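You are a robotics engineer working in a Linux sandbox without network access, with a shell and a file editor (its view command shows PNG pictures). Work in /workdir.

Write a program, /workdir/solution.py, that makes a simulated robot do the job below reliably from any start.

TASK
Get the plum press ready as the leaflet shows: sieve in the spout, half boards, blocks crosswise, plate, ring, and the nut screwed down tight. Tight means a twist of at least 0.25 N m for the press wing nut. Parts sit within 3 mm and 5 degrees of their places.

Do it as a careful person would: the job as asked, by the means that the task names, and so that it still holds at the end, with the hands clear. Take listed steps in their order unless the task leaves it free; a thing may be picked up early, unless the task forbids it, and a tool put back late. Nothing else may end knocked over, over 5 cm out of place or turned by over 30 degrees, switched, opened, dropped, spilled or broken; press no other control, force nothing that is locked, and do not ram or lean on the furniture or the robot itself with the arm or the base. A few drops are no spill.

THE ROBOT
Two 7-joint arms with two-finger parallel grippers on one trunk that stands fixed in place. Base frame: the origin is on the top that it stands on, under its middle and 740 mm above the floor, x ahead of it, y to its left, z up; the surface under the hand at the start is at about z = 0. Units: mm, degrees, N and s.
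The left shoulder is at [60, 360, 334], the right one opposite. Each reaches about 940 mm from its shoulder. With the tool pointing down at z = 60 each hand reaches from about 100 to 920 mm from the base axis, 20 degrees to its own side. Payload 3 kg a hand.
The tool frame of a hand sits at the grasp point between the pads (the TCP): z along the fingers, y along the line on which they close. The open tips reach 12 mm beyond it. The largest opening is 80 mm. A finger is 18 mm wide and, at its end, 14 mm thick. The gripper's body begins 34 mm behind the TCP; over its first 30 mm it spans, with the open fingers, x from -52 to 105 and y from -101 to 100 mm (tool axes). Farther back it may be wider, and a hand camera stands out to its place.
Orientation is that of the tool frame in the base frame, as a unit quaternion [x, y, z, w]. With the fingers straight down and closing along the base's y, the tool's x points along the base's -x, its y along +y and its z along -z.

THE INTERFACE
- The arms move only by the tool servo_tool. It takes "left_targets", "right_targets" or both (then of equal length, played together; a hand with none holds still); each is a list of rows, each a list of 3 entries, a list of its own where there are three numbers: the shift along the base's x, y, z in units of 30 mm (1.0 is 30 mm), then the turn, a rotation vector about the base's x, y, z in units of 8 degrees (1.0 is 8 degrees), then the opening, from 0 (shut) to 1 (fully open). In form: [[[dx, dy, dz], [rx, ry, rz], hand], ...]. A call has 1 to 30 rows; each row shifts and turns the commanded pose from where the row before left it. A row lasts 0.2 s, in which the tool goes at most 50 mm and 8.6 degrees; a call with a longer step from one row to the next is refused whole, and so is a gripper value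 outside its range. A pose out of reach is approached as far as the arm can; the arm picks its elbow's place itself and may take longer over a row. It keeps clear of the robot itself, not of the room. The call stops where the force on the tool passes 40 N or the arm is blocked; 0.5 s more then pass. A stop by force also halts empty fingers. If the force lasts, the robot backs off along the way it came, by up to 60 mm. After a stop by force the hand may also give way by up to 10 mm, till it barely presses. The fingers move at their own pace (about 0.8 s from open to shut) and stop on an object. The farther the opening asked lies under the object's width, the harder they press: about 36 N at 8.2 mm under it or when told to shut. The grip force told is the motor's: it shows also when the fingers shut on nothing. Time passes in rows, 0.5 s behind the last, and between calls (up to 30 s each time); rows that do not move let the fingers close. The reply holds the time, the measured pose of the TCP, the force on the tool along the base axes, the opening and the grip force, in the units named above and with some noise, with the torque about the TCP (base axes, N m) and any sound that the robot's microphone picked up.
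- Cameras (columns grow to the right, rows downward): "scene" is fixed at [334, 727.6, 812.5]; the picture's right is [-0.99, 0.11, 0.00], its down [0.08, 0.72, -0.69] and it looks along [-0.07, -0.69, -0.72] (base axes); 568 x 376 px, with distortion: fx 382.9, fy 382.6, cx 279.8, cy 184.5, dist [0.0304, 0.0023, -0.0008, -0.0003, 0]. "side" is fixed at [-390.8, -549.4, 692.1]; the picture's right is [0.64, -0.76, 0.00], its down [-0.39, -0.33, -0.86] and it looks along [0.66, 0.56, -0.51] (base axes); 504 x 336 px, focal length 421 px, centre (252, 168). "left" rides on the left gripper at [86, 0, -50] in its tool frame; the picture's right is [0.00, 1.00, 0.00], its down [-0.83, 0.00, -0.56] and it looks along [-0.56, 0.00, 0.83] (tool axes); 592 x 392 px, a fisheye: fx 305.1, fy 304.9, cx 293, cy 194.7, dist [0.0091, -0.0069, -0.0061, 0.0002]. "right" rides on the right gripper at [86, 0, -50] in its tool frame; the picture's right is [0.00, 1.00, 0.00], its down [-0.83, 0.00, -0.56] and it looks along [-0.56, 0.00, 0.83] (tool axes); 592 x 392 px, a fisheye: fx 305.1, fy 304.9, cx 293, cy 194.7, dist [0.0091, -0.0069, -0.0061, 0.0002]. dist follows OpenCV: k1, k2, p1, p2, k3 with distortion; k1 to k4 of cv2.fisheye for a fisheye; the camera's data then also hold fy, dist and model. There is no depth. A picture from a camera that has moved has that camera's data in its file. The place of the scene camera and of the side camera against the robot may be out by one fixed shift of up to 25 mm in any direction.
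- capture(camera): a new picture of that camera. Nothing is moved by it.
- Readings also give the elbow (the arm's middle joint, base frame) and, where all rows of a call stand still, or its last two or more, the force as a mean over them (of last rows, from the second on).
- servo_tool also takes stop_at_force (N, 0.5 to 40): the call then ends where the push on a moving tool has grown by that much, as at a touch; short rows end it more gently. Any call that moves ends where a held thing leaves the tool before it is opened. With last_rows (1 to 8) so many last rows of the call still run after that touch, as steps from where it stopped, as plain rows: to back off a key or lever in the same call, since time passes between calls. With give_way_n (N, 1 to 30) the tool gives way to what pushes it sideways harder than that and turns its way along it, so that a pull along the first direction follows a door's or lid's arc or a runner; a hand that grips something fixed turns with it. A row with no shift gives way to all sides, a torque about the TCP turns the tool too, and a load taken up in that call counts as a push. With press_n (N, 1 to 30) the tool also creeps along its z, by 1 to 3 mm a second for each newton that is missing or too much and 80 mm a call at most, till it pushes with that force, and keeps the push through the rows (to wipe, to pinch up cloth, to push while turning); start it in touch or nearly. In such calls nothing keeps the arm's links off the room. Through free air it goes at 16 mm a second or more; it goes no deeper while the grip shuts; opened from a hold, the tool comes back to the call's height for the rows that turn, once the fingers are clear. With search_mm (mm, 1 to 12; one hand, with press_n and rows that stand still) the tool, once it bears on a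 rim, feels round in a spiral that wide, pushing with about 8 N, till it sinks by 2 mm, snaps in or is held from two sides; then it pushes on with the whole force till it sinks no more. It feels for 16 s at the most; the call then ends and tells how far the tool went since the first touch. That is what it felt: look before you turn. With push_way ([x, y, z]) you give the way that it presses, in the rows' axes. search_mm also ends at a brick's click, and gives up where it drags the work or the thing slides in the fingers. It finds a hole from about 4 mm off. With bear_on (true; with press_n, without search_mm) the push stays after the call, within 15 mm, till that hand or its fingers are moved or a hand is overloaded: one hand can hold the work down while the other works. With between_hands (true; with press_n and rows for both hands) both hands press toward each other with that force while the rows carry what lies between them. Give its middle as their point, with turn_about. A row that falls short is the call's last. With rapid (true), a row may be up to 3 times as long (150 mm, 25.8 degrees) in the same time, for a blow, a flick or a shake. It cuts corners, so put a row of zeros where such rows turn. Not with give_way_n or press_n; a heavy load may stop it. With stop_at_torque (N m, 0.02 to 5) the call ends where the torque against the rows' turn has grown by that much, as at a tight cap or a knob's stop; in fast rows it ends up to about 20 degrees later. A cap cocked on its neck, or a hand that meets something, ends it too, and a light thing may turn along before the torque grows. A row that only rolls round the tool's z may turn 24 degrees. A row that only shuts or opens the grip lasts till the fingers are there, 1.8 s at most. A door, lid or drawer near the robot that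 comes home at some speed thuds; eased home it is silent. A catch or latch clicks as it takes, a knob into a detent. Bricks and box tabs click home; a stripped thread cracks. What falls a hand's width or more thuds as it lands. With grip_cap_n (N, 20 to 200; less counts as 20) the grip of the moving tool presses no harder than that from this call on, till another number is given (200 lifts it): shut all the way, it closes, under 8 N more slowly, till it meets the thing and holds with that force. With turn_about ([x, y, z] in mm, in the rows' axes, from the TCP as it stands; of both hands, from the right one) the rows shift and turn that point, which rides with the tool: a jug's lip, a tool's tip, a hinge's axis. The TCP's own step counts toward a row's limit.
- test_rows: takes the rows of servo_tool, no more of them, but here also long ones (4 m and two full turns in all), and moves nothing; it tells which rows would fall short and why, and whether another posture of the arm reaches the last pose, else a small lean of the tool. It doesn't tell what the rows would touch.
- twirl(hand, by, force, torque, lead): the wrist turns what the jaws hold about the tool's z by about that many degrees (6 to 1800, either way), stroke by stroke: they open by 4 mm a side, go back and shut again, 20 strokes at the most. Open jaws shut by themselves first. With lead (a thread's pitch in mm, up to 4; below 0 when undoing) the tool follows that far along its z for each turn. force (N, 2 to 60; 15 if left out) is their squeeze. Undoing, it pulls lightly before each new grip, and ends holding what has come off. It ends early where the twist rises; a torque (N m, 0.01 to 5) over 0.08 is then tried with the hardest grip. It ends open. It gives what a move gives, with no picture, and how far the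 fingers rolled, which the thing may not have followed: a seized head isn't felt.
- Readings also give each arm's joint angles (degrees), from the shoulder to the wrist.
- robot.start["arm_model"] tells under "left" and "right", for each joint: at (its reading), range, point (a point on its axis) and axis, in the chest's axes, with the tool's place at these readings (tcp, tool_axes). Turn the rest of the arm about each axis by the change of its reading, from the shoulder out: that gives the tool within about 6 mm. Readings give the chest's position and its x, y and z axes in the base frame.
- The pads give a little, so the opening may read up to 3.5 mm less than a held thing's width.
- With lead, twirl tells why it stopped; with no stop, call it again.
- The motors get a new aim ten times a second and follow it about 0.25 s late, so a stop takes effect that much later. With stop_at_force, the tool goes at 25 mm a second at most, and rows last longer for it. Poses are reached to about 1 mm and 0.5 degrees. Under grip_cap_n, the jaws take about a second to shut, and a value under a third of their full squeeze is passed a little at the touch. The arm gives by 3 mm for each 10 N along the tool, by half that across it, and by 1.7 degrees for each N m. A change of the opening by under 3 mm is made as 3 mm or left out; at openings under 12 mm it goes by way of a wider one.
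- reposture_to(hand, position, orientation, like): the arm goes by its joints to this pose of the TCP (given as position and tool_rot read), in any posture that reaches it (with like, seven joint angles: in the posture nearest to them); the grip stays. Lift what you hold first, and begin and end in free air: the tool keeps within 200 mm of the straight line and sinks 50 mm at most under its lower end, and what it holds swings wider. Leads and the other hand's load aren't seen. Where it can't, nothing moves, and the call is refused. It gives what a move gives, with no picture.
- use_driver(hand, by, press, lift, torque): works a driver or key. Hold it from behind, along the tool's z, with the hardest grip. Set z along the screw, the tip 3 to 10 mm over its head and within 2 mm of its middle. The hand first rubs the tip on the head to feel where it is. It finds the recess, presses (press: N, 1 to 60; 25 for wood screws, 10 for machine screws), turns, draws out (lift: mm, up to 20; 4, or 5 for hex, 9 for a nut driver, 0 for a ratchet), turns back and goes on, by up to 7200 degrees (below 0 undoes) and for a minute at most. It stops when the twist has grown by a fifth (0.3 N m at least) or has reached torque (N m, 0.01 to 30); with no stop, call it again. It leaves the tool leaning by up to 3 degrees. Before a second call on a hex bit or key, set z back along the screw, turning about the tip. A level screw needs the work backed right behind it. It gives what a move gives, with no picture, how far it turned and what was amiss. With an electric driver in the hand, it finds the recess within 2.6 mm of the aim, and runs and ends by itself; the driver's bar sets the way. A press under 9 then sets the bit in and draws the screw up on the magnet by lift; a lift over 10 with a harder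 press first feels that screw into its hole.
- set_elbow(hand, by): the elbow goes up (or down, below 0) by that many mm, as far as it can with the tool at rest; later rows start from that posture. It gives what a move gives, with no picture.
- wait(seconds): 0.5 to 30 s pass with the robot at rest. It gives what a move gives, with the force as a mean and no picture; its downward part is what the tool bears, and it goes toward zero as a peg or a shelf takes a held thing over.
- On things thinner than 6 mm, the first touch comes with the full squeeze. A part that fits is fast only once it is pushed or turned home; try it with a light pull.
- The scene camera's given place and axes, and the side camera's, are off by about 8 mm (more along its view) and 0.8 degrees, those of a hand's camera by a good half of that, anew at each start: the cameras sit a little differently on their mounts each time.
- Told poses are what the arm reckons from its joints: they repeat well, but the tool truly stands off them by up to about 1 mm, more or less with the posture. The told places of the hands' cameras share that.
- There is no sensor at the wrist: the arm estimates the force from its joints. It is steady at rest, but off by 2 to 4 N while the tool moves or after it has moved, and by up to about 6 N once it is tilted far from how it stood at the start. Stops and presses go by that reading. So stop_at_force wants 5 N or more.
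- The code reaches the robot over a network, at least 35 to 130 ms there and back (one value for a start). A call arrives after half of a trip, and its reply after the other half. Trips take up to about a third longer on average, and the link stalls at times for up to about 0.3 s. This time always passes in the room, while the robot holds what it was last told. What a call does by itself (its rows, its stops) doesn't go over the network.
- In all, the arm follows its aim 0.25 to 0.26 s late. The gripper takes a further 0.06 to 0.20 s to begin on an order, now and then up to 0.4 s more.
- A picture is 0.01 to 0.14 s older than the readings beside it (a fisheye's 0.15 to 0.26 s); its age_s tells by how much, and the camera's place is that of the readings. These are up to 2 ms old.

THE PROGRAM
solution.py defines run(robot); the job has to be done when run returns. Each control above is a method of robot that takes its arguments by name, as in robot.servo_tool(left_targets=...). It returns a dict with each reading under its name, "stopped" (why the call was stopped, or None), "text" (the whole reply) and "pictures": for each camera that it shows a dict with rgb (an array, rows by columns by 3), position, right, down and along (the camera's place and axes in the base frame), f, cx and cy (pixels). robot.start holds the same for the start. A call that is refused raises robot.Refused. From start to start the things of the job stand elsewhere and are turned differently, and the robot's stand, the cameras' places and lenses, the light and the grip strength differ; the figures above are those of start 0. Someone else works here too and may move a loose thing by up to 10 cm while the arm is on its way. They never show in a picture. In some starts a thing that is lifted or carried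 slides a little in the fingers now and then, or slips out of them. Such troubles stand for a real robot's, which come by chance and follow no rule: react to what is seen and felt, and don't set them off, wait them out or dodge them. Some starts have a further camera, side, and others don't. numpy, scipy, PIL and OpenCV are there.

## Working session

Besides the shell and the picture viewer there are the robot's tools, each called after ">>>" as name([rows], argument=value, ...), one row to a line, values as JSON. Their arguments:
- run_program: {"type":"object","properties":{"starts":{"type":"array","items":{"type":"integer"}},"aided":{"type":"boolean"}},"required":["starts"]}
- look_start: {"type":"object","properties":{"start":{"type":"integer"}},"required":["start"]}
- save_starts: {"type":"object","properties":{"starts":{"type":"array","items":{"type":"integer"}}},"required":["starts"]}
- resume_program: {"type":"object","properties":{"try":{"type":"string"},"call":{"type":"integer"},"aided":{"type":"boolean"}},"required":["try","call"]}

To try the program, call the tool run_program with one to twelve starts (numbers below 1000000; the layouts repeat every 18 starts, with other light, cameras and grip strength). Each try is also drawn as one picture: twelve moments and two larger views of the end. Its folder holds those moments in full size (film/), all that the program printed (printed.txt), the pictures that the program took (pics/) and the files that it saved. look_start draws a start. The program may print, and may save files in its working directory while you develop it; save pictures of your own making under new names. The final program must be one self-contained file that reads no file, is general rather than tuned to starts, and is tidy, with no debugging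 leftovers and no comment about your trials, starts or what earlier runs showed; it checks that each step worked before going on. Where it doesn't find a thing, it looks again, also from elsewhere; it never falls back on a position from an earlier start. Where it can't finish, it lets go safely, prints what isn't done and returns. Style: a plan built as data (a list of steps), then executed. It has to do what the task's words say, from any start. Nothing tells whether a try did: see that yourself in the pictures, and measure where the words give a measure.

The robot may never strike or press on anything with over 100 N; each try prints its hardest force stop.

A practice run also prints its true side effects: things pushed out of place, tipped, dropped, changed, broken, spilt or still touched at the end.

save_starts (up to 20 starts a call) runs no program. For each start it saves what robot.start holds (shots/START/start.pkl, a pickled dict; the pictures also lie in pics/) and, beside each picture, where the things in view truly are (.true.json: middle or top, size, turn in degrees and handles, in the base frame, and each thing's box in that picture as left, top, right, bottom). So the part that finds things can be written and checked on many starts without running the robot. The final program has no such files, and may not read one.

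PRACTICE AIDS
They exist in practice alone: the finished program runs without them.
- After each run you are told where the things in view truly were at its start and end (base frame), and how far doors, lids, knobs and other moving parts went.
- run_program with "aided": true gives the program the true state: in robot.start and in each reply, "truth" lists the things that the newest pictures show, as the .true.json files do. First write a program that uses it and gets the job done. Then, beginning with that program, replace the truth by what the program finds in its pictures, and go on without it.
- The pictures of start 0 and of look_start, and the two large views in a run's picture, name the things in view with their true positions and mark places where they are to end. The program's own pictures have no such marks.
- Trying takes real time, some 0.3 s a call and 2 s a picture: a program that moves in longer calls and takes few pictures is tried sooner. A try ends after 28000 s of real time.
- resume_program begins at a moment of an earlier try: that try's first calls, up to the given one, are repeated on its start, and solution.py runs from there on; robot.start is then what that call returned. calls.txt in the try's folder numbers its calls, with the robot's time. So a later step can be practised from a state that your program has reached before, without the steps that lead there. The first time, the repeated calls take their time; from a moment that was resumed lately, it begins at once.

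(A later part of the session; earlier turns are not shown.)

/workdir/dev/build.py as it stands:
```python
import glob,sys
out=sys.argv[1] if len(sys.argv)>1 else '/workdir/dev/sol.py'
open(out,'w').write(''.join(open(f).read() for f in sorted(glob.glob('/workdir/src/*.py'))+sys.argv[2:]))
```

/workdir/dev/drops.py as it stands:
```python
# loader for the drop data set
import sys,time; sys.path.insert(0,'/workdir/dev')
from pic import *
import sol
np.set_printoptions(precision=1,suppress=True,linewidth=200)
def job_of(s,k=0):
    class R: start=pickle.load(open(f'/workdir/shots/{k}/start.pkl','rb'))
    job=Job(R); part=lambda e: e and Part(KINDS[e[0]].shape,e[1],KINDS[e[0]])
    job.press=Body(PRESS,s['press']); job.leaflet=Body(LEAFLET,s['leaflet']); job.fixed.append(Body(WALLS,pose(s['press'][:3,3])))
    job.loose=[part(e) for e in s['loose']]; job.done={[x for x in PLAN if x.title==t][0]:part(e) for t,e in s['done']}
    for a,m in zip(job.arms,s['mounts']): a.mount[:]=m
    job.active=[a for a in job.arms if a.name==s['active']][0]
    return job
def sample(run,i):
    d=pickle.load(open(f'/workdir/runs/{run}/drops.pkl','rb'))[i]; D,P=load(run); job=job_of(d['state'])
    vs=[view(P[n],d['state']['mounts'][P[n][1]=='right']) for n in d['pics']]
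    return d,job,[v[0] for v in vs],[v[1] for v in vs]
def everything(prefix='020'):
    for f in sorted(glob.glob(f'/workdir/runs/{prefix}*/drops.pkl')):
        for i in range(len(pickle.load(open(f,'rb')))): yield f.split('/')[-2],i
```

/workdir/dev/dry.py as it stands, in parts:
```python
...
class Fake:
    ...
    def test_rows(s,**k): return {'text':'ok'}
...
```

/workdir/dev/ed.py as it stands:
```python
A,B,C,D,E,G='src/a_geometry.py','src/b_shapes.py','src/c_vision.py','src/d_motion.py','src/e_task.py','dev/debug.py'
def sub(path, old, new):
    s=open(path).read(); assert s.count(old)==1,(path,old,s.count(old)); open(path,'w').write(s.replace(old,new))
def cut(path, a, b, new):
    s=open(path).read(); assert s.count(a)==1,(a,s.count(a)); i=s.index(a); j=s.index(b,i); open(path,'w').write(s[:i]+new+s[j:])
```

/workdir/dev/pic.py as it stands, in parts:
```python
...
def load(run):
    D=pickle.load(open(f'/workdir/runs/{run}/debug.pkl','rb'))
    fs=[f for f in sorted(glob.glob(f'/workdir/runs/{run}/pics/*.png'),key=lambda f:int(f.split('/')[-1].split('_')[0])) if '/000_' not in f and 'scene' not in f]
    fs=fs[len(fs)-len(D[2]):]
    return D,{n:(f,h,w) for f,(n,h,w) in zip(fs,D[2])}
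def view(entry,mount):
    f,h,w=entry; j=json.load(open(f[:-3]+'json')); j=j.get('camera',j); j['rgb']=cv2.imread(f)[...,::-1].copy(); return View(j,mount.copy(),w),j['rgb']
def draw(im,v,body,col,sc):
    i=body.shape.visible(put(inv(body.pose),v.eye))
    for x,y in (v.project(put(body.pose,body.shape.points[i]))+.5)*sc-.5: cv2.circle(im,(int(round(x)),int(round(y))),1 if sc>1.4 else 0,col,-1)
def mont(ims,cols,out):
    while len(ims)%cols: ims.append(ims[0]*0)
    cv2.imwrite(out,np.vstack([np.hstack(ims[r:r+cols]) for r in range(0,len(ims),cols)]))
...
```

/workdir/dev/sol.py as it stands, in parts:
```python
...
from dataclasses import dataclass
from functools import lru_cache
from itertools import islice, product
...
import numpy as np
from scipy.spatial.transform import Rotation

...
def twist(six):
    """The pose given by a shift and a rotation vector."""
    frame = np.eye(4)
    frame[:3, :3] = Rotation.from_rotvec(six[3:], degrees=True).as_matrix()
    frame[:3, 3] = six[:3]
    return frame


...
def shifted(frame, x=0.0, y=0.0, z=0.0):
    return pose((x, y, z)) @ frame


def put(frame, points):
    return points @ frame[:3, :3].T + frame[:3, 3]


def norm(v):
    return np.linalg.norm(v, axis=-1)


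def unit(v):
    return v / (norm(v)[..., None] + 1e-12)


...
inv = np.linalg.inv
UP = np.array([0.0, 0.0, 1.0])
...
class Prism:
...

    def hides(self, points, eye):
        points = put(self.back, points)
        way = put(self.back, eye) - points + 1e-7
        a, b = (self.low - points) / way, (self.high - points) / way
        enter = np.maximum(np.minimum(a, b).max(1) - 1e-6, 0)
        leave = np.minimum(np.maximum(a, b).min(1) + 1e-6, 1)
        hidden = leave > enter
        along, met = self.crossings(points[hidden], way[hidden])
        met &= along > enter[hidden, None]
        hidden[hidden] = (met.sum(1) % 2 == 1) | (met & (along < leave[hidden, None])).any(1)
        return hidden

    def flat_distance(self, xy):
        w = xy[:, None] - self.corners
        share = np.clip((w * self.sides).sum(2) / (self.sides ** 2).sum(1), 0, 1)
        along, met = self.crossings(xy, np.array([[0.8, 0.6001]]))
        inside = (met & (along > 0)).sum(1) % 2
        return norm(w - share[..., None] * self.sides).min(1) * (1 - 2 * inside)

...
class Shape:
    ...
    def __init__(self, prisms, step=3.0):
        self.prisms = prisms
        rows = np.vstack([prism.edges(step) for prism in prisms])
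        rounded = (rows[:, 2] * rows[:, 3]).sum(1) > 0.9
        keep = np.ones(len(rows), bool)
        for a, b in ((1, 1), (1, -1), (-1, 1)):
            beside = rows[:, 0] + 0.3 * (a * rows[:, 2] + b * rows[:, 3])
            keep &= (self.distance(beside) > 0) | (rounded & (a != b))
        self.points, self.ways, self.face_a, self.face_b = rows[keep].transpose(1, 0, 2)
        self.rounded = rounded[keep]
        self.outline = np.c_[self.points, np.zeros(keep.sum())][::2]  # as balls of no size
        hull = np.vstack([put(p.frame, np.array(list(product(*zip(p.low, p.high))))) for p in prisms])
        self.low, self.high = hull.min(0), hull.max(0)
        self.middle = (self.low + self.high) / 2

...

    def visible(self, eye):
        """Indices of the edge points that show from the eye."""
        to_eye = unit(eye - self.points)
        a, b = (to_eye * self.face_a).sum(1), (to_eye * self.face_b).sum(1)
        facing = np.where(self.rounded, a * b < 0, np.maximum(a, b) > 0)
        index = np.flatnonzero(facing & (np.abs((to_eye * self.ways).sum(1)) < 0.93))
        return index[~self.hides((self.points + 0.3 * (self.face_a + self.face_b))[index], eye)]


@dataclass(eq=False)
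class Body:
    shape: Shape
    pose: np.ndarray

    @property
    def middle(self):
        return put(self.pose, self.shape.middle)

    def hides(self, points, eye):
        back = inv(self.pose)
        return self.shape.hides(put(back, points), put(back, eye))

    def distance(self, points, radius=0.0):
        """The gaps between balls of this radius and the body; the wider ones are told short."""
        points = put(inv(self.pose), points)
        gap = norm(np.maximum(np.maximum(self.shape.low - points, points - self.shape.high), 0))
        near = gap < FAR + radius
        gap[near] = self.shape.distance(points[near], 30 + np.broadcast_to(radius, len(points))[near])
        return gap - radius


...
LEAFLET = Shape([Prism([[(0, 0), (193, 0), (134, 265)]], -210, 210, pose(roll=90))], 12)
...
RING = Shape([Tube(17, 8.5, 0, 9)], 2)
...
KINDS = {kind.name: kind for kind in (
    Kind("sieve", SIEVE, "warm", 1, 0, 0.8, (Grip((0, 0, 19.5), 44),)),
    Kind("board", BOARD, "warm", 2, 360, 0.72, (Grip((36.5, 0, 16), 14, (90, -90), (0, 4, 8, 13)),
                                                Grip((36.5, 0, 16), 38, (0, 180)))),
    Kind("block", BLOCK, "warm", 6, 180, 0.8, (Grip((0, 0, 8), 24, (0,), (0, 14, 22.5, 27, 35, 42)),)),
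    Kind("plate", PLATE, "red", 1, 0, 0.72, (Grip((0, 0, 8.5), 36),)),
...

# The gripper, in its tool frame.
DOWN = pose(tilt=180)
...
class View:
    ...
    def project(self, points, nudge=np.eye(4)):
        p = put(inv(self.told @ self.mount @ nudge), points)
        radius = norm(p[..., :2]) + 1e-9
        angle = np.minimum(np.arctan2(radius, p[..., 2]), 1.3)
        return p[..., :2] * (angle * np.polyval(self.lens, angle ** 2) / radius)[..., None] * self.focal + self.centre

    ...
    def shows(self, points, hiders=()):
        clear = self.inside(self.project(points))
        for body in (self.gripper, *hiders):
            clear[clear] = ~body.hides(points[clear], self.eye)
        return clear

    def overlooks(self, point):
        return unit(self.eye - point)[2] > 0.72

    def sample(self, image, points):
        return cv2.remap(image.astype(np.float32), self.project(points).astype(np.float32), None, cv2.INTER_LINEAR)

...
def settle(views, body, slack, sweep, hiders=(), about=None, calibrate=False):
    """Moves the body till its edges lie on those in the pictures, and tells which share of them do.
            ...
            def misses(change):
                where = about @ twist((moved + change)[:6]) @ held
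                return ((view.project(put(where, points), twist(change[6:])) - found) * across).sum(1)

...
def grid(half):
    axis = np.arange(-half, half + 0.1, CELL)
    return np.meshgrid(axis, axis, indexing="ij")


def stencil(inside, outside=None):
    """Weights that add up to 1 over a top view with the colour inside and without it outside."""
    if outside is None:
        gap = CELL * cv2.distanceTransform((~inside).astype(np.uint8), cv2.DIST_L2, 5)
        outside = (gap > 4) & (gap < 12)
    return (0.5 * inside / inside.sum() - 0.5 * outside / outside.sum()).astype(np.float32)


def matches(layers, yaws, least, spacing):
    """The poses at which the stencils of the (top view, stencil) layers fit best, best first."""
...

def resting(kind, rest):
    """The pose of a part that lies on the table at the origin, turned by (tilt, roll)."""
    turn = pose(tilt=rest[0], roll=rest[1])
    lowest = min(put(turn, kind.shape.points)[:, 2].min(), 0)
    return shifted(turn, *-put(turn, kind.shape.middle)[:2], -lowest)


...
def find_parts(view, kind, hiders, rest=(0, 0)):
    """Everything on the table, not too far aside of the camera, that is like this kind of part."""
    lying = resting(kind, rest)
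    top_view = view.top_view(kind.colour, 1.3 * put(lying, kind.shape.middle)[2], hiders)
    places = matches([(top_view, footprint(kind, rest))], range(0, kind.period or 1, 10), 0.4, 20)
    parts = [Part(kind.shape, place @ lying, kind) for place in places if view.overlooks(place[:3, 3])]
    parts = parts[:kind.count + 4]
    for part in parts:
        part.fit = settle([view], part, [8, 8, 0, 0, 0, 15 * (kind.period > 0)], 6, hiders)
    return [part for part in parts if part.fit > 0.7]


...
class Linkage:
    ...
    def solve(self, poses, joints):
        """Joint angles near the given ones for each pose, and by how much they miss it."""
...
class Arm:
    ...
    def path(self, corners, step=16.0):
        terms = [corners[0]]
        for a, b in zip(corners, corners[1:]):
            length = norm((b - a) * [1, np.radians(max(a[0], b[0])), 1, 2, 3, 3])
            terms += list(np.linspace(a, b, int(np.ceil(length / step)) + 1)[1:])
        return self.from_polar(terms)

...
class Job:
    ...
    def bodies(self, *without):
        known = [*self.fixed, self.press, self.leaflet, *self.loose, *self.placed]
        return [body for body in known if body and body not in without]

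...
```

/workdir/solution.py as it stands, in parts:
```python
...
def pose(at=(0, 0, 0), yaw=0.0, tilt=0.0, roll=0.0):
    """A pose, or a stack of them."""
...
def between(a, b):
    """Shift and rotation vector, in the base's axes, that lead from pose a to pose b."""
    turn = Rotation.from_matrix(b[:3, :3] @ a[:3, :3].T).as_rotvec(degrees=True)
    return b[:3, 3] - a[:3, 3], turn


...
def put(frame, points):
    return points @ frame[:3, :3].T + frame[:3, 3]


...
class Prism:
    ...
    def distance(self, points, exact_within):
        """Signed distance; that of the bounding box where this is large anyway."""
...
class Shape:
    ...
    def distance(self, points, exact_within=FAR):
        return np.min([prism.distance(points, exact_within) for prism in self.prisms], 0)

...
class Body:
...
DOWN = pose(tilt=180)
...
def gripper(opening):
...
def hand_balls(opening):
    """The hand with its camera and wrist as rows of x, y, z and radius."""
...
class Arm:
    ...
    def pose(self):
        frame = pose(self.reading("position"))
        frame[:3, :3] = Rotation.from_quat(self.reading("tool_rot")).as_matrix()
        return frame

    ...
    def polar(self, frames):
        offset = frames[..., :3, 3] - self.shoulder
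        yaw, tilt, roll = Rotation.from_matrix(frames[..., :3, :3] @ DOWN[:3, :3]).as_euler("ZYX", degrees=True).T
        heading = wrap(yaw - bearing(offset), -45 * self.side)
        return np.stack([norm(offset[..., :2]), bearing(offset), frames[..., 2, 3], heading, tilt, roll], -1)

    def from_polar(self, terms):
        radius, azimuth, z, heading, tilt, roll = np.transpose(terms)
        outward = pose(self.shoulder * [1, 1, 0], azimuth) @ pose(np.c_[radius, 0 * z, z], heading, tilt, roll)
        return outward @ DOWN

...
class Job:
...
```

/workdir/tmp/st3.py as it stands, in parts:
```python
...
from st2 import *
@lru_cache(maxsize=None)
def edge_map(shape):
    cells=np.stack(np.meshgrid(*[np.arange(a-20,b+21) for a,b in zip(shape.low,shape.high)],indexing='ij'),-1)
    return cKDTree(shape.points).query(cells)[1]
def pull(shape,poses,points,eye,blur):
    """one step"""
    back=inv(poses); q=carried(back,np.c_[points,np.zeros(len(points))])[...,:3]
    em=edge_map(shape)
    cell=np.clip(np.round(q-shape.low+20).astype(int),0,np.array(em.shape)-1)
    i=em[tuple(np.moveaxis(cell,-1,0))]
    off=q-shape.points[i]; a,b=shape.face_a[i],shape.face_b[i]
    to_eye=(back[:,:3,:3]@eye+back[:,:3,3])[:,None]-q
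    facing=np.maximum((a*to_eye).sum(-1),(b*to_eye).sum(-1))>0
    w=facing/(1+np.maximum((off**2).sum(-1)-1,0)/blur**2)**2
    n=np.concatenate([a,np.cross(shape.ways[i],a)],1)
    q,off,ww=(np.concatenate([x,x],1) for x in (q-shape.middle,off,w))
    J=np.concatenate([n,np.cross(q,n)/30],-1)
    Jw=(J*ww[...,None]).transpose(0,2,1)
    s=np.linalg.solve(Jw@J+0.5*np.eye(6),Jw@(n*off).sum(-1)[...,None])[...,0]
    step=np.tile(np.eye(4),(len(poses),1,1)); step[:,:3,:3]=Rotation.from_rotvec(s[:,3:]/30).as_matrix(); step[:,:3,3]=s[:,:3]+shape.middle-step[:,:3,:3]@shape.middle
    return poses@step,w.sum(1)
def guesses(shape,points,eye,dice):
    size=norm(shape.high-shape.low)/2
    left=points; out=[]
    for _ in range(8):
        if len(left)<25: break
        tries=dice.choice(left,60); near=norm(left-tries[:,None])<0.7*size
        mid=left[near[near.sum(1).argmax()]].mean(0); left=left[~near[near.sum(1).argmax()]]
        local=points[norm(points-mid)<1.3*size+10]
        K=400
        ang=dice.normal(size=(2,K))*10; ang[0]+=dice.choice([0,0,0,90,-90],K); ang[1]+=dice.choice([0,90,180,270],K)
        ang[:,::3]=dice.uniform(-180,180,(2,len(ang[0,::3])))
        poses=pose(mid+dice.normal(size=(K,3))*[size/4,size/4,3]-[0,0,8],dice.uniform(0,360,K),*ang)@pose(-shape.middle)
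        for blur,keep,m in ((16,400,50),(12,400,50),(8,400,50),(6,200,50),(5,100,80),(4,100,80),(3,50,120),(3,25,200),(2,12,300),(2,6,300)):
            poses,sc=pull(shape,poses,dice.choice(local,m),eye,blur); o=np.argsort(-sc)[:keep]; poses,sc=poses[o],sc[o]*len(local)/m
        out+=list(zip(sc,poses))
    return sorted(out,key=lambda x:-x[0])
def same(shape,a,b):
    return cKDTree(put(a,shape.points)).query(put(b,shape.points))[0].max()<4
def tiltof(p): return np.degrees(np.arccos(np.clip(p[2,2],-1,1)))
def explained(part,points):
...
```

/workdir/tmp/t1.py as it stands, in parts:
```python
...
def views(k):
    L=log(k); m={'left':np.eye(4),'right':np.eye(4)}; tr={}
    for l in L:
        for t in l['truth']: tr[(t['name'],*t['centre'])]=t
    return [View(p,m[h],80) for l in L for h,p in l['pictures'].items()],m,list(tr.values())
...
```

View /workdir/tmp/m.png

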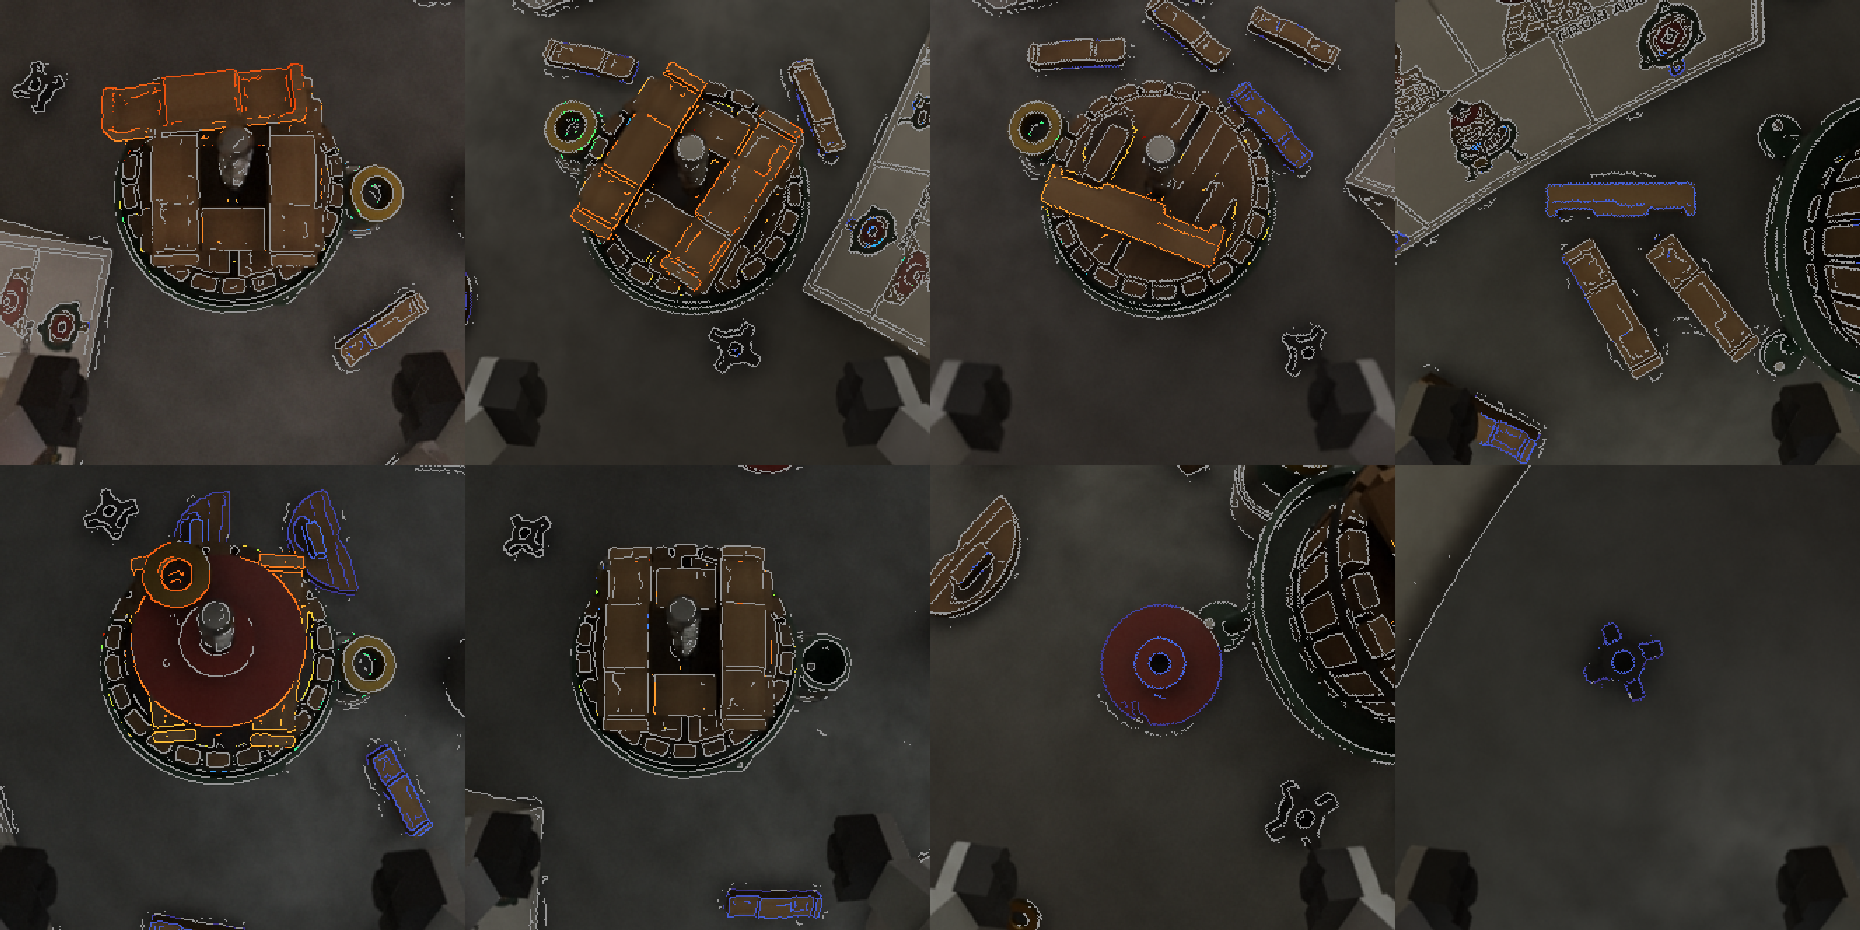

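```bash
cd /workdir && cat > tmp/exp_hh.py <<'EOF'

def run(robot):
    job = Job(robot); L, R = job.arms
    def rows(arm, frames):
        out = []
        for a, b in zip([arm.pose] + frames, frames):
            s, t = between(a, b); out.append([list(s / 30), list(t / 8), 0.6])
        return out
    c = np.array([450., 0, 330])
    for tl, tr, spin in ((45, 45, 0), (60, 60, 0), (75, 75, 0), (89, 89, 0), (60, 60, 90), (75, 75, 90), (89, 89, 90), (-60, -60, 0), (60, -60, 0), (-75, -75, 0), (75, -75, 90), (45, 45, 90), (30, 80, 90)):
        def tool(arm, t, back, s):
            f = pose(c, -90 * arm.side if t > 0 else 90 * arm.side, -t) @ DOWN
            if f[1, 2] * arm.side > 0: f = pose(c, -90 * arm.side if t > 0 else 90 * arm.side, t) @ DOWN
            if f[1, 2] * arm.side > 0: f = pose(c, 90 * arm.side if t > 0 else -90 * arm.side, t) @ DOWN
            return f @ pose((0, 0, -back), s)
        res = None
        for sg in (1, -1):
            backs = [100, 100, 100, 80, 60, 50, 40, 35, 30, 25, 20, 15, 10, 5, 0]
            fl = [tool(L, tl, b, 0) for b in backs]; fr = [tool(R, tr, b, sg * spin) for b in backs]
            for arm, f in ((L, fl), (R, fr)):
                a, b = arm.polar(arm.pose), arm.polar(f[0]) if abs(f[0][2, 1]) < .5 else arm.polar(f[0] @ pose(yaw=-sg * spin))
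                f[:2] = list(arm.from_polar([(a + b) / 2, b]))
            t = robot.test_rows(left_targets=rows(L, fl), right_targets=rows(R, fr))['text']
            gaps = [min(Body(gripper(48), b).distance(put(a, hand_balls(48)[:, :3]), hand_balls(48)[:, 3]).min(), 99) for a, b in zip(fl, fr)]
            print(tl, tr, sg * spin, 'head', round(L.polar(fl[3])[3]), round(R.polar(fr[3])[3]), '|', t.replace('\n', ' ')[-260:], np.round(gaps[6::2]))
            if not spin: break
EOF
python dev/build.py solution.py tmp/exp_hh.py
```

```text
(no output)
```

>>> run_program(starts=[0], aided=true)

```text
start 0: the program ran to its end; ended at 2 s after 19 calls; force stops 0; side effects: none; picture: runs/023_start0/film.png
truly, at the start (base frame, mm): half board middle [169.0, -170.0, 14.0], turned -71.0 degrees; half board middle [388.0, -116.0, 14.0], turned -73.0 degrees; notched block middle [140.0, 132.0, 11.0], turned 33.0 degrees; notched block middle [231.0, 238.0, 11.0], turned 0.0 degrees; notched block middle [224.0, 303.0, 11.0], turned 9.0 degrees; notched block middle [288.0, 172.0, 11.0], turned -15.0 degrees; notched block middle [354.0, 246.0, 11.0], turned 3.0 degrees; notched block middle [347.0, 301.0, 11.0], turned 3.0 degrees; pressure plate middle [230.0, -385.0, 11.0], turned -112.0 degrees; thrust ring middle [248.0, -282.0, 5.0], turned -82.0 degrees; juice sieve middle [291.0, -204.0, 15.0], turned -81.0 degrees; press wing nut middle [515.0, -136.0, 12.0], turned -83.0 degrees; press leaflet middle [569.0, 227.0, 133.0], turned -104.0 degrees
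truly, at the end (base frame, mm): half board middle [169.0, -170.0, 14.0], turned -71.0 degrees; half board middle [388.0, -116.0, 14.0], turned -73.0 degrees; notched block middle [140.0, 132.0, 11.0], turned 33.0 degrees; notched block middle [231.0, 238.0, 11.0], turned 0.0 degrees; notched block middle [224.0, 303.0, 11.0], turned 9.0 degrees; notched block middle [288.0, 172.0, 11.0], turned -15.0 degrees; notched block middle [354.0, 246.0, 11.0], turned 3.0 degrees; notched block middle [347.0, 301.0, 11.0], turned 3.0 degrees; pressure plate middle [230.0, -385.0, 11.0], turned -112.0 degrees; thrust ring middle [248.0, -282.0, 5.0], turned -82.0 degrees; juice sieve middle [291.0, -204.0, 15.0], turned -81.0 degrees; press wing nut middle [515.0, -136.0, 12.0], turned -83.0 degrees; press leaflet middle [569.0, 227.0, 133.0], turned -104.0 degrees
45 45 0 head -52 52 | every row is in reach [27. 13. -1. -5. -2.]
60 60 0 head -53 53 | every row is in reach [39. 22.  5. -5. -4.]
75 75 0 head -54 54 | every row is in reach [49. 30. 11. -2. -6.]
89 89 0 head -54 54 | every row is in reach [56. 36. 16. -0. -3.]
60 60 90 head -53 -37 | every row is in reach [38. 25. 18. 10. -2.]
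60 60 -90 head -53 143 | every row is in reach [38. 25. 18. 10. -2.]
75 75 90 head -54 -36 | every row is in reach [51. 34. 22. 19.  8.]
75 75 -90 head -54 144 | every row is in reach [51. 34. 22. 19.  8.]
89 89 90 head -54 -36 | every row is in reach [60. 42. 27. 21. 21.]
89 89 -90 head -54 144 | every row is in reach [60. 42. 27. 21. 21.]
-60 -60 0 head 127 -127 | every row is in reach [39. 22.  5. -5. -4.]
60 -60 0 head -53 -127 | every row is in reach [39. 22.  5. -5. -4.]
-75 -75 0 head 126 -126 | every row is in reach [49. 30. 11. -2. -6.]
75 -75 90 head -54 144 | right hand would fall short: row 3, 4, 5, 6, 7, 8, 9, 10, 11, 12, 13, 14, 15 (row 3: joint 7 at its end (1 is at the shoulder); short by 1.0 mm and 21.0 degrees; another posture of the arm reaches the last pose) [51. 34. 22. 19.  8.]
75 -75 -90 head -54 -36 | every row is in reach [51. 34. 22. 19.  8.]
45 45 90 head -52 -38 | every row is in reach [ 22.  12.   2.  -8. -18.]
45 45 -90 head -52 142 | every row is in reach [ 22.  12.   2.  -8. -18.]
30 80 90 head -51 -36 | every row is in reach [33. 22. 17. 10. -6.]
30 80 -90 head -51 144 | every row is in reach [33. 22. 17. 10. -6.]
```

```bash
cd /workdir
python - <<'EOF'
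exec(open('dev/ed.py').read())
sub(A,"from scipy.spatial.transform","from scipy.spatial import KDTree\nfrom scipy.spatial.transform")
sub(A,"from functools import lru_cache","from functools import cached_property, lru_cache")
sub(A,'''    """The pose given by a shift and a rotation vector."""
    frame = np.eye(4)
    frame[:3, :3] = Rotation.from_rotvec(six[3:], degrees=True).as_matrix()
    frame[:3, 3] = six[:3]
    return frame
''','''    """The pose given by a shift and a rotation vector, or a stack of them."""
    six = np.asarray(six, float)
    frame = pose(six[..., :3])
    frame[..., :3, :3] = Rotation.from_rotvec(six[..., 3:], degrees=True).as_matrix()
    return frame
''')
sub(A,'''    return points @ frame[:3, :3].T + frame[:3, 3]
''','''    """The points as the frame, or each of a stack of frames, carries them."""
    shift = frame[:3, 3] if frame.ndim == 2 else frame[:, None, :3, 3]
    return points @ np.swapaxes(frame[..., :3, :3], -1, -2) + shift
''')
sub(A,'''def unit(v):''','''def dot(a, b):
    return (a * b).sum(-1)


def unit(v):''')
sub(A,'''    def visible(self, eye):''','''    def lattice(self, margin, step):
        axes = [np.arange(a - margin, b + margin + step, step) for a, b in zip(self.low, self.high)]
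        return np.stack(np.meshgrid(*axes, indexing="ij"), -1)

    @cached_property
    def skin(self):
        """Points all over the surface."""
        points = self.lattice(0.5, 2).reshape(-1, 3)
        points = points[np.abs(self.distance(points)) < 1]
        gap = self.distance(points)
        outward = unit(np.stack([self.distance(points + 0.01 * axis) - gap for axis in np.eye(3)], 1))
        return np.vstack([self.points, points - gap[:, None] * outward])

    @cached_property
    def edge_table(self):
        return KDTree(self.points).query(self.lattice(20, 1))[1]

    def nearest_edge(self, points):
        cells = np.clip(np.round(points - self.low + 20).astype(int), 0, np.array(self.edge_table.shape) - 1)
        return self.edge_table[tuple(np.moveaxis(cells, -1, 0))]

    def visible(self, eye):''')
sub(A,'''    def hides(self, points, eye):
        back = inv(self.pose)''','''    @property
    def points(self):
        return put(self.pose, self.shape.points)

    def hides(self, points, eye):
        back = inv(self.pose)''')
s=open(A).read()
for a,b in (("(w * self.sides).sum(2)","dot(w, self.sides)"),("(rows[:, 2] * rows[:, 3]).sum(1)","dot(rows[:, 2], rows[:, 3])"),("(to_eye * self.face_a).sum(1), (to_eye * self.face_b).sum(1)","dot(to_eye, self.face_a), dot(to_eye, self.face_b)"),("np.abs((to_eye * self.ways).sum(1))","np.abs(dot(to_eye, self.ways))")):
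    assert a in s; s=s.replace(a,b)
open(A,'w').write(s)

cut(B,"@dataclass(eq=False)\nclass Part","# The gripper",'''@dataclass(eq=False)
class Part(Body):
    kind: Kind

    def at(self, frame):
        return Part(self.shape, frame, self.kind)

    @property
    def flat(self):
        """Whether it lies with a face on the table."""
        return np.abs(self.pose[2, :3]).max() > 0.9999 and self.middle[2] < 60

    def doubt(self, mm, degrees, free=True):
        """So much slack in each freedom that it has."""
        tilt, spin = degrees * free, degrees * bool(self.kind.period or abs(self.pose[2, 2]) < 0.9)
        return [mm, mm, mm if free else 1, tilt, tilt, spin]


''')
cut(C,"def resting(kind, rest):","    return [part for part in parts if part.fit > 0.7]\n",'''@lru_cache(maxsize=None)
def footprint(shape):
    x, y = grid(85)
    below = np.c_[x.ravel(), y.ravel(), np.full(x.size, -1)] + shape.middle * [1, 1, 0]
    return stencil(shape.hides(below, 1e4 * UP).reshape(x.shape))


def find_parts(view, kind, hiders):
    """What stands upright on the table, not too far aside of the camera, and is like this kind
    of part; each with its fit."""
    shape = kind.shape
    top_view = view.top_view(kind.colour, 1.3 * shape.middle[2], hiders)
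    places = matches([(top_view, footprint(shape))], range(0, kind.period or 1, 10), 0.4, 20)
    parts = [Part(shape, place @ pose(-shape.middle * [1, 1, 0]), kind) for place in places if view.overlooks(place[:3, 3])]
    return {part: settle([view], part, [8, 8, 0, 0, 0, 15 * (kind.period > 0)], 6, hiders) for part in parts[:kind.count + 4]}


# A part that has fallen may lie anyhow.  It is found among the edges that nothing known accounts for.

def edge_cloud(views):
    """The edges in the first of five downward views, as points in space.  The other views lie
    to its four sides; each edge is put at the depth at which they agree with it best."""
    focal, size, eye = 300, 480, views[0].eye
    axis = (np.arange(size) - (size - 1) / 2) / focal
    rays = np.stack([*np.meshgrid(axis, axis), -np.ones((size, size))], -1)

    def blur(image, radius):
        return cv2.GaussianBlur(image, (0, 0), radius)

    def detail(view, image):
        seen = view.shows(view.eye + 300 * rays[::4, ::4].reshape(-1, 3)).reshape(size // 4, -1)
        seen = cv2.erode(np.kron(seen, np.ones((4, 4), np.float32)), np.ones((11, 11)))
        return (image - blur(image, 2.5)) * seen[..., None]

    images = [view.sample(view.contrast, view.eye + 300 * rays) for view in views]
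    slopes = [(8 * cv2.Sobel(blur(images[0], 0.9), -1, *order)).astype(np.int16) for order in ((1, 0), (0, 1))]
    edges = cv2.Canny(*slopes, 100, 160, L2gradient=True) > 0
    first, *others = map(detail, views, images)

    def agreement(view, image, depth):
        offset = eye - view.eye
        scale = depth / (depth - offset[2])
        warp = np.c_[scale * np.eye(2), (size - 1) / 2 * (1 - scale) + focal * scale * offset[:2] / depth]
        image = cv2.warpAffine(image, warp, (size, size), flags=cv2.INTER_LINEAR | cv2.WARP_INVERSE_MAP)
        both, own = (blur(x @ np.ones(3, np.float32), 1.8)[edges] for x in (first * image, first ** 2 + image ** 2))
        return 2 * both / (own + 1)

    nearness = np.linspace(1 / (eye[2] + 12), 1 / max(eye[2] - 310, 110), 150)
    votes = []
    for depth in 1 / nearness:
        each = np.array([agreement(view, image, depth) for view, image in zip(views[1:], others)])
        votes.append(0.7 * np.maximum(each[:2], each[2:]).mean(0) + 0.3 * each.mean(0))
    votes, levels = np.array(votes), np.arange(len(nearness))
    best = votes[1:-1].argmax(0) + 1
    a, b, c = (votes[best + k, np.arange(len(best))] for k in (-1, 0, 1))
    rival = np.where(np.abs(levels[:, None] - best) > 5, votes, -1).max(0)
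    depths = 1 / np.interp(best + np.clip(0.5 * (a - c) / (a - 2 * b + c - 1e-6), -1, 1), levels, nearness)
    return (eye + depths[:, None] * rays[edges])[(b > 0.55) & (b > rival + 0.05)]


def drawn_to(points, eye, shape, poses, reach):
    """Moves many poses of a shape so that its edges come nearer to the points within reach of them.
    Also tells what share of the points that is."""
    back = inv(poses)
    local = put(back, points)
    edge = shape.nearest_edge(local)
    off, to_eye = local - shape.points[edge], put(back, eye) - local
    facing = np.maximum(dot(shape.face_a[edge], to_eye), dot(shape.face_b[edge], to_eye)) > 0
    weight = facing / (1 + np.maximum(dot(off, off) - 1, 0) / reach ** 2) ** 2
    matrix, vector = np.diag([0.5] * 3 + [0.14] * 3), 0
    for normal in (shape.face_a[edge], np.cross(shape.ways[edge], shape.face_a[edge])):
        slopes = np.concatenate([normal, np.radians(np.cross(local - shape.middle, normal))], -1)
        weighted = np.swapaxes(slopes * weight[..., None], 1, 2)
        matrix, vector = matrix + weighted @ slopes, vector + weighted @ dot(normal, off)[..., None]
    steps = twist(np.linalg.solve(matrix, vector)[..., 0])
    return poses @ pose(shape.middle) @ steps @ pose(-shape.middle), weight.mean(1)


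def guess_poses(points, eye, shape, dice, count=600):
    """Poses in which the shape accounts for many of the points, best first."""
    size, left, guesses = norm(shape.high - shape.low) / 2, points, []
    while len(left) > 25 and len(guesses) < 60:
        near = norm(left - dice.choice(left, 60)[:, None]) < 0.7 * size
        heap = near[near.sum(1).argmax()]
        middle, left = left[heap].mean(0), left[~heap]
        local = points[norm(points - middle) < 1.3 * size + 10]
        tilt, roll = dice.normal(90 * np.array([dice.choice([0, 0, 0, 1, -1], count), dice.choice(4, count)]), 15)
        poses = pose(dice.normal(middle - 8 * UP, [size / 4, size / 4, 3], (count, 3)), dice.uniform(0, 360, count), tilt, roll)
        poses = poses @ pose(-shape.middle)
        for reach, keep in ((16, count), (12, count), (8, count), (6, 200), (5, 100), (4, 100), (3, 50), (3, 25), (2, 12), (2, 8)):
            poses, share = drawn_to(dice.choice(local, 50 + 4000 // len(poses)), eye, shape, poses, reach)
            best = np.argsort(-share)[:keep]
            poses = poses[best]
        guesses += zip(share[best] * len(local), poses)
    return [guess for _, guess in sorted(guesses, key=lambda guess: -guess[0])]


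def laid_flat(part):
    """The part with the face that is nearest to the table lying on it."""
    axis = part.pose[:3, np.abs(part.pose[2, :3]).argmax()]
    turn = twist(np.r_[0, 0, 0, Rotation.align_vectors([UP], [axis * np.sign(axis[2])])[0].as_rotvec(degrees=True)])
    frame = pose(part.middle) @ turn @ pose(-part.middle) @ part.pose
    return part.at(shifted(frame, z=-put(frame, part.shape.skin)[:, 2].min()))


def find_stray(views, cloud, kind, bodies, dice):
    """The part of this kind, however it lies, that best accounts for the cloud."""
    coloured = views[0].sample(cv2.dilate(views[0].colours[kind.colour], np.ones((5, 5))), cloud[None])[0] > 0.5
    gaps = [body.distance(cloud) - 7 * (body.shape is LEAFLET) for body in bodies]
    points = cloud[coloured & (np.min([*gaps, cloud[:, 2]], 0) > 3)]

    def unsupported(part):
        """How far it hovers over other things, or is sunk in them."""
        skin = put(part.pose, part.shape.skin[::3])
        gaps = np.min([skin[:, 2], *[body.distance(skin) for body in bodies]], 0)
        return max(gaps.min(), -np.quantile(gaps, 0.03), 0)

    tried, scores = [], {}
    for guess in guess_poses(points, views[0].eye, kind.shape, dice):
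        part = Part(kind.shape, guess, kind)
        if len(tried) == 12 or unsupported(part) > 9 or any(tree.query(part.points)[0].max() < 4 for tree in tried):
            continue
        tried.append(KDTree(part.points))
        flat = laid_flat(part)
        for option in [part] + [flat] * int(norm(flat.points - part.points).max() < 14):
            fit = settle(views, option, option.doubt(3, 6, option is part), 3, bodies)
            if fit > 0.9 * kind.sharp and unsupported(option) < 5:
                accounted = (KDTree(option.points).query(points)[0] < 3).sum()
                scores[option] = accounted * (fit + 0.04 * option.flat) ** 3 / (1 + (unsupported(option) / 6) ** 2)
    best = max(scores, key=scores.get, default=None)
    if best and kind.shape is RING and best.pose[2, 2] < 0:
        best.pose = best.pose @ pose(2 * RING.middle, roll=180)
    return best if best and scores[best] > 15 else None
''')
sub(C,"    return [part for part in parts if part.fit > 0.7]\n","")
sub(C,"""    def sample(self, image, points):
        return cv2.remap(image.astype(np.float32), self.project""","""    def sample(self, image, points):
        return cv2.remap(image.astype(np.float32), self.project""")
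sub(C,"((view.project(put(where, points), twist(change[6:])) - found) * across).sum(1)","dot(view.project(put(where, points), twist(change[6:])) - found, across)")
EOF
python dev/build.py
cat > tmp/ev.py <<'EOF'
import sys; sys.path.insert(0,'/workdir/dev')
from drops import *
import os
def tiltof(p): return np.degrees(np.arccos(np.clip(p[2,2],-1,1)))
todo=(list(everything('020'))+list(everything('022')))[int(sys.argv[1])::int(sys.argv[2])]
for run,i in todo:
    d,job,vs,rgb=sample(run,i); kind=KINDS[d['kind']]; t=time.time()
    if not vs: continue
    f=f'tmp/cl_{run}_{i}.npy'
    if not os.path.exists(f): np.save(f,edge_cloud(vs))
    P=np.load(f); dice=np.random.default_rng(0); out=[]; fs=[]
    for k in range(len(d['new']) or 1):
        p=find_stray(vs,P,kind,job.bodies(),dice)
        if not p: break
        job.loose.append(p); fs.append(p.pose)
        e=[(norm(p.middle-e['centre']),abs(tiltof(p.pose)-e['tilt']) if kind.name!='ring' else min(abs(tiltof(p.pose)-e['tilt']),abs(180-tiltof(p.pose)-e['tilt'])),e) for e in d['truth'] if d['kind'] in e['name']]; e=min(e,key=lambda x:x[0]) if e else (99,99,0)
        out.append('ok' if e[0]<2.5 and e[1]<4 else f"BAD({e[0]:.0f}mm,{e[1]:.0f}deg,z{p.middle[2]:.0f}t{tiltof(p.pose):.0f},d{norm((p.middle-d['spot'])[:2]):.0f})")
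    pickle.dump(fs,open(f'tmp/found_{run}_{i}.pkl','wb'))
    near=[f"z{e['centre'][2]:.0f}t{e['tilt']}d{norm((np.array(e['centre'])-d['spot'])[:2]):.0f}" for e in d['new']]
    print(run[2]+':'+run[9:],i,kind.name,*near,'->',*out,f'{time.time()-t:.0f}s',flush=True)
EOF
cat > dev/ev.sh <<'EOF'
(python tmp/ev.py 0 2 > tmp/a.txt & python tmp/ev.py 1 2 > tmp/b.txt; wait); cat tmp/a.txt tmp/b.txt | wc -l; sort tmp/a.txt tmp/b.txt | grep -v -- '-> ok [0-9]*s\|-> ok ok [0-9]*s'
EOF
export OMP_NUM_THREADS=1 OPENBLAS_NUM_THREADS=1; bash dev/ev.sh
```

```text
0Traceback (most recent call last):
  File "/workdir/tmp/ev.py", line 13, in <module>
    p=find_stray(vs,P,kind,job.bodies(),dice)
  File "/workdir/dev/sol.py", line 709, in find_stray
    for guess in guess_poses(points, views[0].eye, kind.shape, dice):
                 ~~~~~~~~~~~^^^^^^^^^^^^^^^^^^^^^^^^^^^^^^^^^^^^^^^^
  File "/workdir/dev/sol.py", line 681, in guess_poses
    poses, share = drawn_to(dice.choice(local, 50 + 4000 // len(poses)), eye, shape, poses, reach)
                   ~~~~~~~~^^^^^^^^^^^^^^^^^^^^^^^^^^^^^^^^^^^^^^^^^^^^^^^^^^^^^^^^^^^^^^^^^^^^^^^
  File "/workdir/dev/sol.py", line 657, in drawn_to
    off, to_eye = local - shape.points[edge], put(back, eye) - local
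                                              ~~~~~~~~~~~~~~~^~~~~~~
ValueError: operands could not be broadcast together with shapes (600,600,3) (600,56,3) 
Traceback (most recent call last):
  File "/workdir/tmp/ev.py", line 13, in <module>
    p=find_stray(vs,P,kind,job.bodies(),dice)
  File "/workdir/dev/sol.py", line 709, in find_stray
    for guess in guess_poses(points, views[0].eye, kind.shape, dice):
                 ~~~~~~~~~~~^^^^^^^^^^^^^^^^^^^^^^^^^^^^^^^^^^^^^^^^
  File "/workdir/dev/sol.py", line 681, in guess_poses
    poses, share = drawn_to(dice.choice(local, 50 + 4000 // len(poses)), eye, shape, poses, reach)
                   ~~~~~~~~^^^^^^^^^^^^^^^^^^^^^^^^^^^^^^^^^^^^^^^^^^^^^^^^^^^^^^^^^^^^^^^^^^^^^^^
  File "/workdir/dev/sol.py", line 657, in drawn_to
    off, to_eye = local - shape.points[edge], put(back, eye) - local
                                              ~~~~~~~~~~~~~~~^~~~~~~
ValueError: operands could not be broadcast together with shapes (600,600,3) (600,56,3) 
```

```bash
cd /workdir && sed -i 's/put(back, eye) - local/put(back, eye[None]) - local/' src/c_vision.py && python dev/build.py && sed -i '1i export OMP_NUM_THREADS=1 OPENBLAS_NUM_THREADS=1' dev/ev.sh && bash dev/ev.sh
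```

```text
100
0:0 4 nut z12t0d122 -> 5s
0:1 3 plate z14t4d150 -> BAD(4mm,4deg,z10t0,d150) 4s
0:1 4 plate z14t4d0 -> BAD(2mm,4deg,z12t0,d0) 3s
0:1 7 nut z12t0d0 -> BAD(1mm,180deg,z12t180,d1) 4s
0:17 0 block z11t0d259 z11t180d329 -> ok BAD(3mm,2deg,z8t2,d259) 8s
0:17 4 ring z5t180d119 -> 5s
0:3 7 ring z5t0d45 -> BAD(3mm,0deg,z4t0,d47) 4s
0:3 8 nut z12t0d33 -> BAD(2mm,180deg,z13t180,d35) 4s
0:4 1 ring z101t54d86 -> 4s
0:7 6 plate z14t5d148 -> BAD(3mm,0deg,z12t5,d150) 4s
0:7 7 plate z14t5d0 -> BAD(2mm,5deg,z12t0,d1) 2s
2:2 0 sieve z20t70d177 -> BAD(4mm,1deg,z16t71,d176) 5s
2:2 1 sieve z20t70d0 -> BAD(3mm,1deg,z18t71,d2) 3s
2:3 0 sieve z184t70d43 -> BAD(3mm,0deg,z182t70,d43) 4s
2:5 0 sieve z15t180d137 -> 4s
2:5 1 sieve z15t180d0 -> BAD(2mm,8deg,z16t172,d2) 4s
2:5 4 board z13t153d344 -> BAD(3mm,1deg,z15t152,d342) 5s
2:6 3 sieve z15t180d0 -> BAD(5mm,29deg,z17t151,d4) 4s
2:6 6 board z178t174d45 -> BAD(13mm,169deg,z191t5,d45) 4s
2:9 5 board z13t153d324 -> BAD(10mm,127deg,z20t26,d329) 5s
```

```bash
cd /workdir && cat > tmp/t24.py <<'EOF'
import sys; sys.path.insert(0,'/workdir/dev')
from drops import *
ims=[]
for a in sys.argv[1:]:
    r,s,i=a.split(':'); run=f'02{r}_start{s}'; i=int(i)
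    d,job,vs,rgb=sample(run,i); fs=pickle.load(open(f'tmp/found_{run}_{i}.pkl','rb')); e=d['new'][-1]; kind=KINDS[d['kind']]
    for k in (0,2):
        h=int(305*max(e['size'])*.7/norm(vs[k].eye-e['centre']))+12; sc=200/h
        im=cv2.resize(rgb[k][...,::-1].copy(),None,fx=sc,fy=sc,interpolation=cv2.INTER_CUBIC)
        if k and fs: draw(im,vs[k],Body(kind.shape,fs[-1]),(0,255,0),sc)
        x,y=((vs[k].project(np.array(e['centre']))+.5)*sc).astype(int); im=cv2.copyMakeBorder(im,200,200,200,200,0)[y:y+400,x:x+400].copy(); cv2.putText(im,a,(3,14),0,.5,(0,255,255),1); ims.append(im)
mont(ims,4,'tmp/m.png')
EOF
python tmp/t24.py 2:6:3 2:2:1 2:6:6 2:2:3 2:9:6 0:17:4
```

```text
(no output)
```

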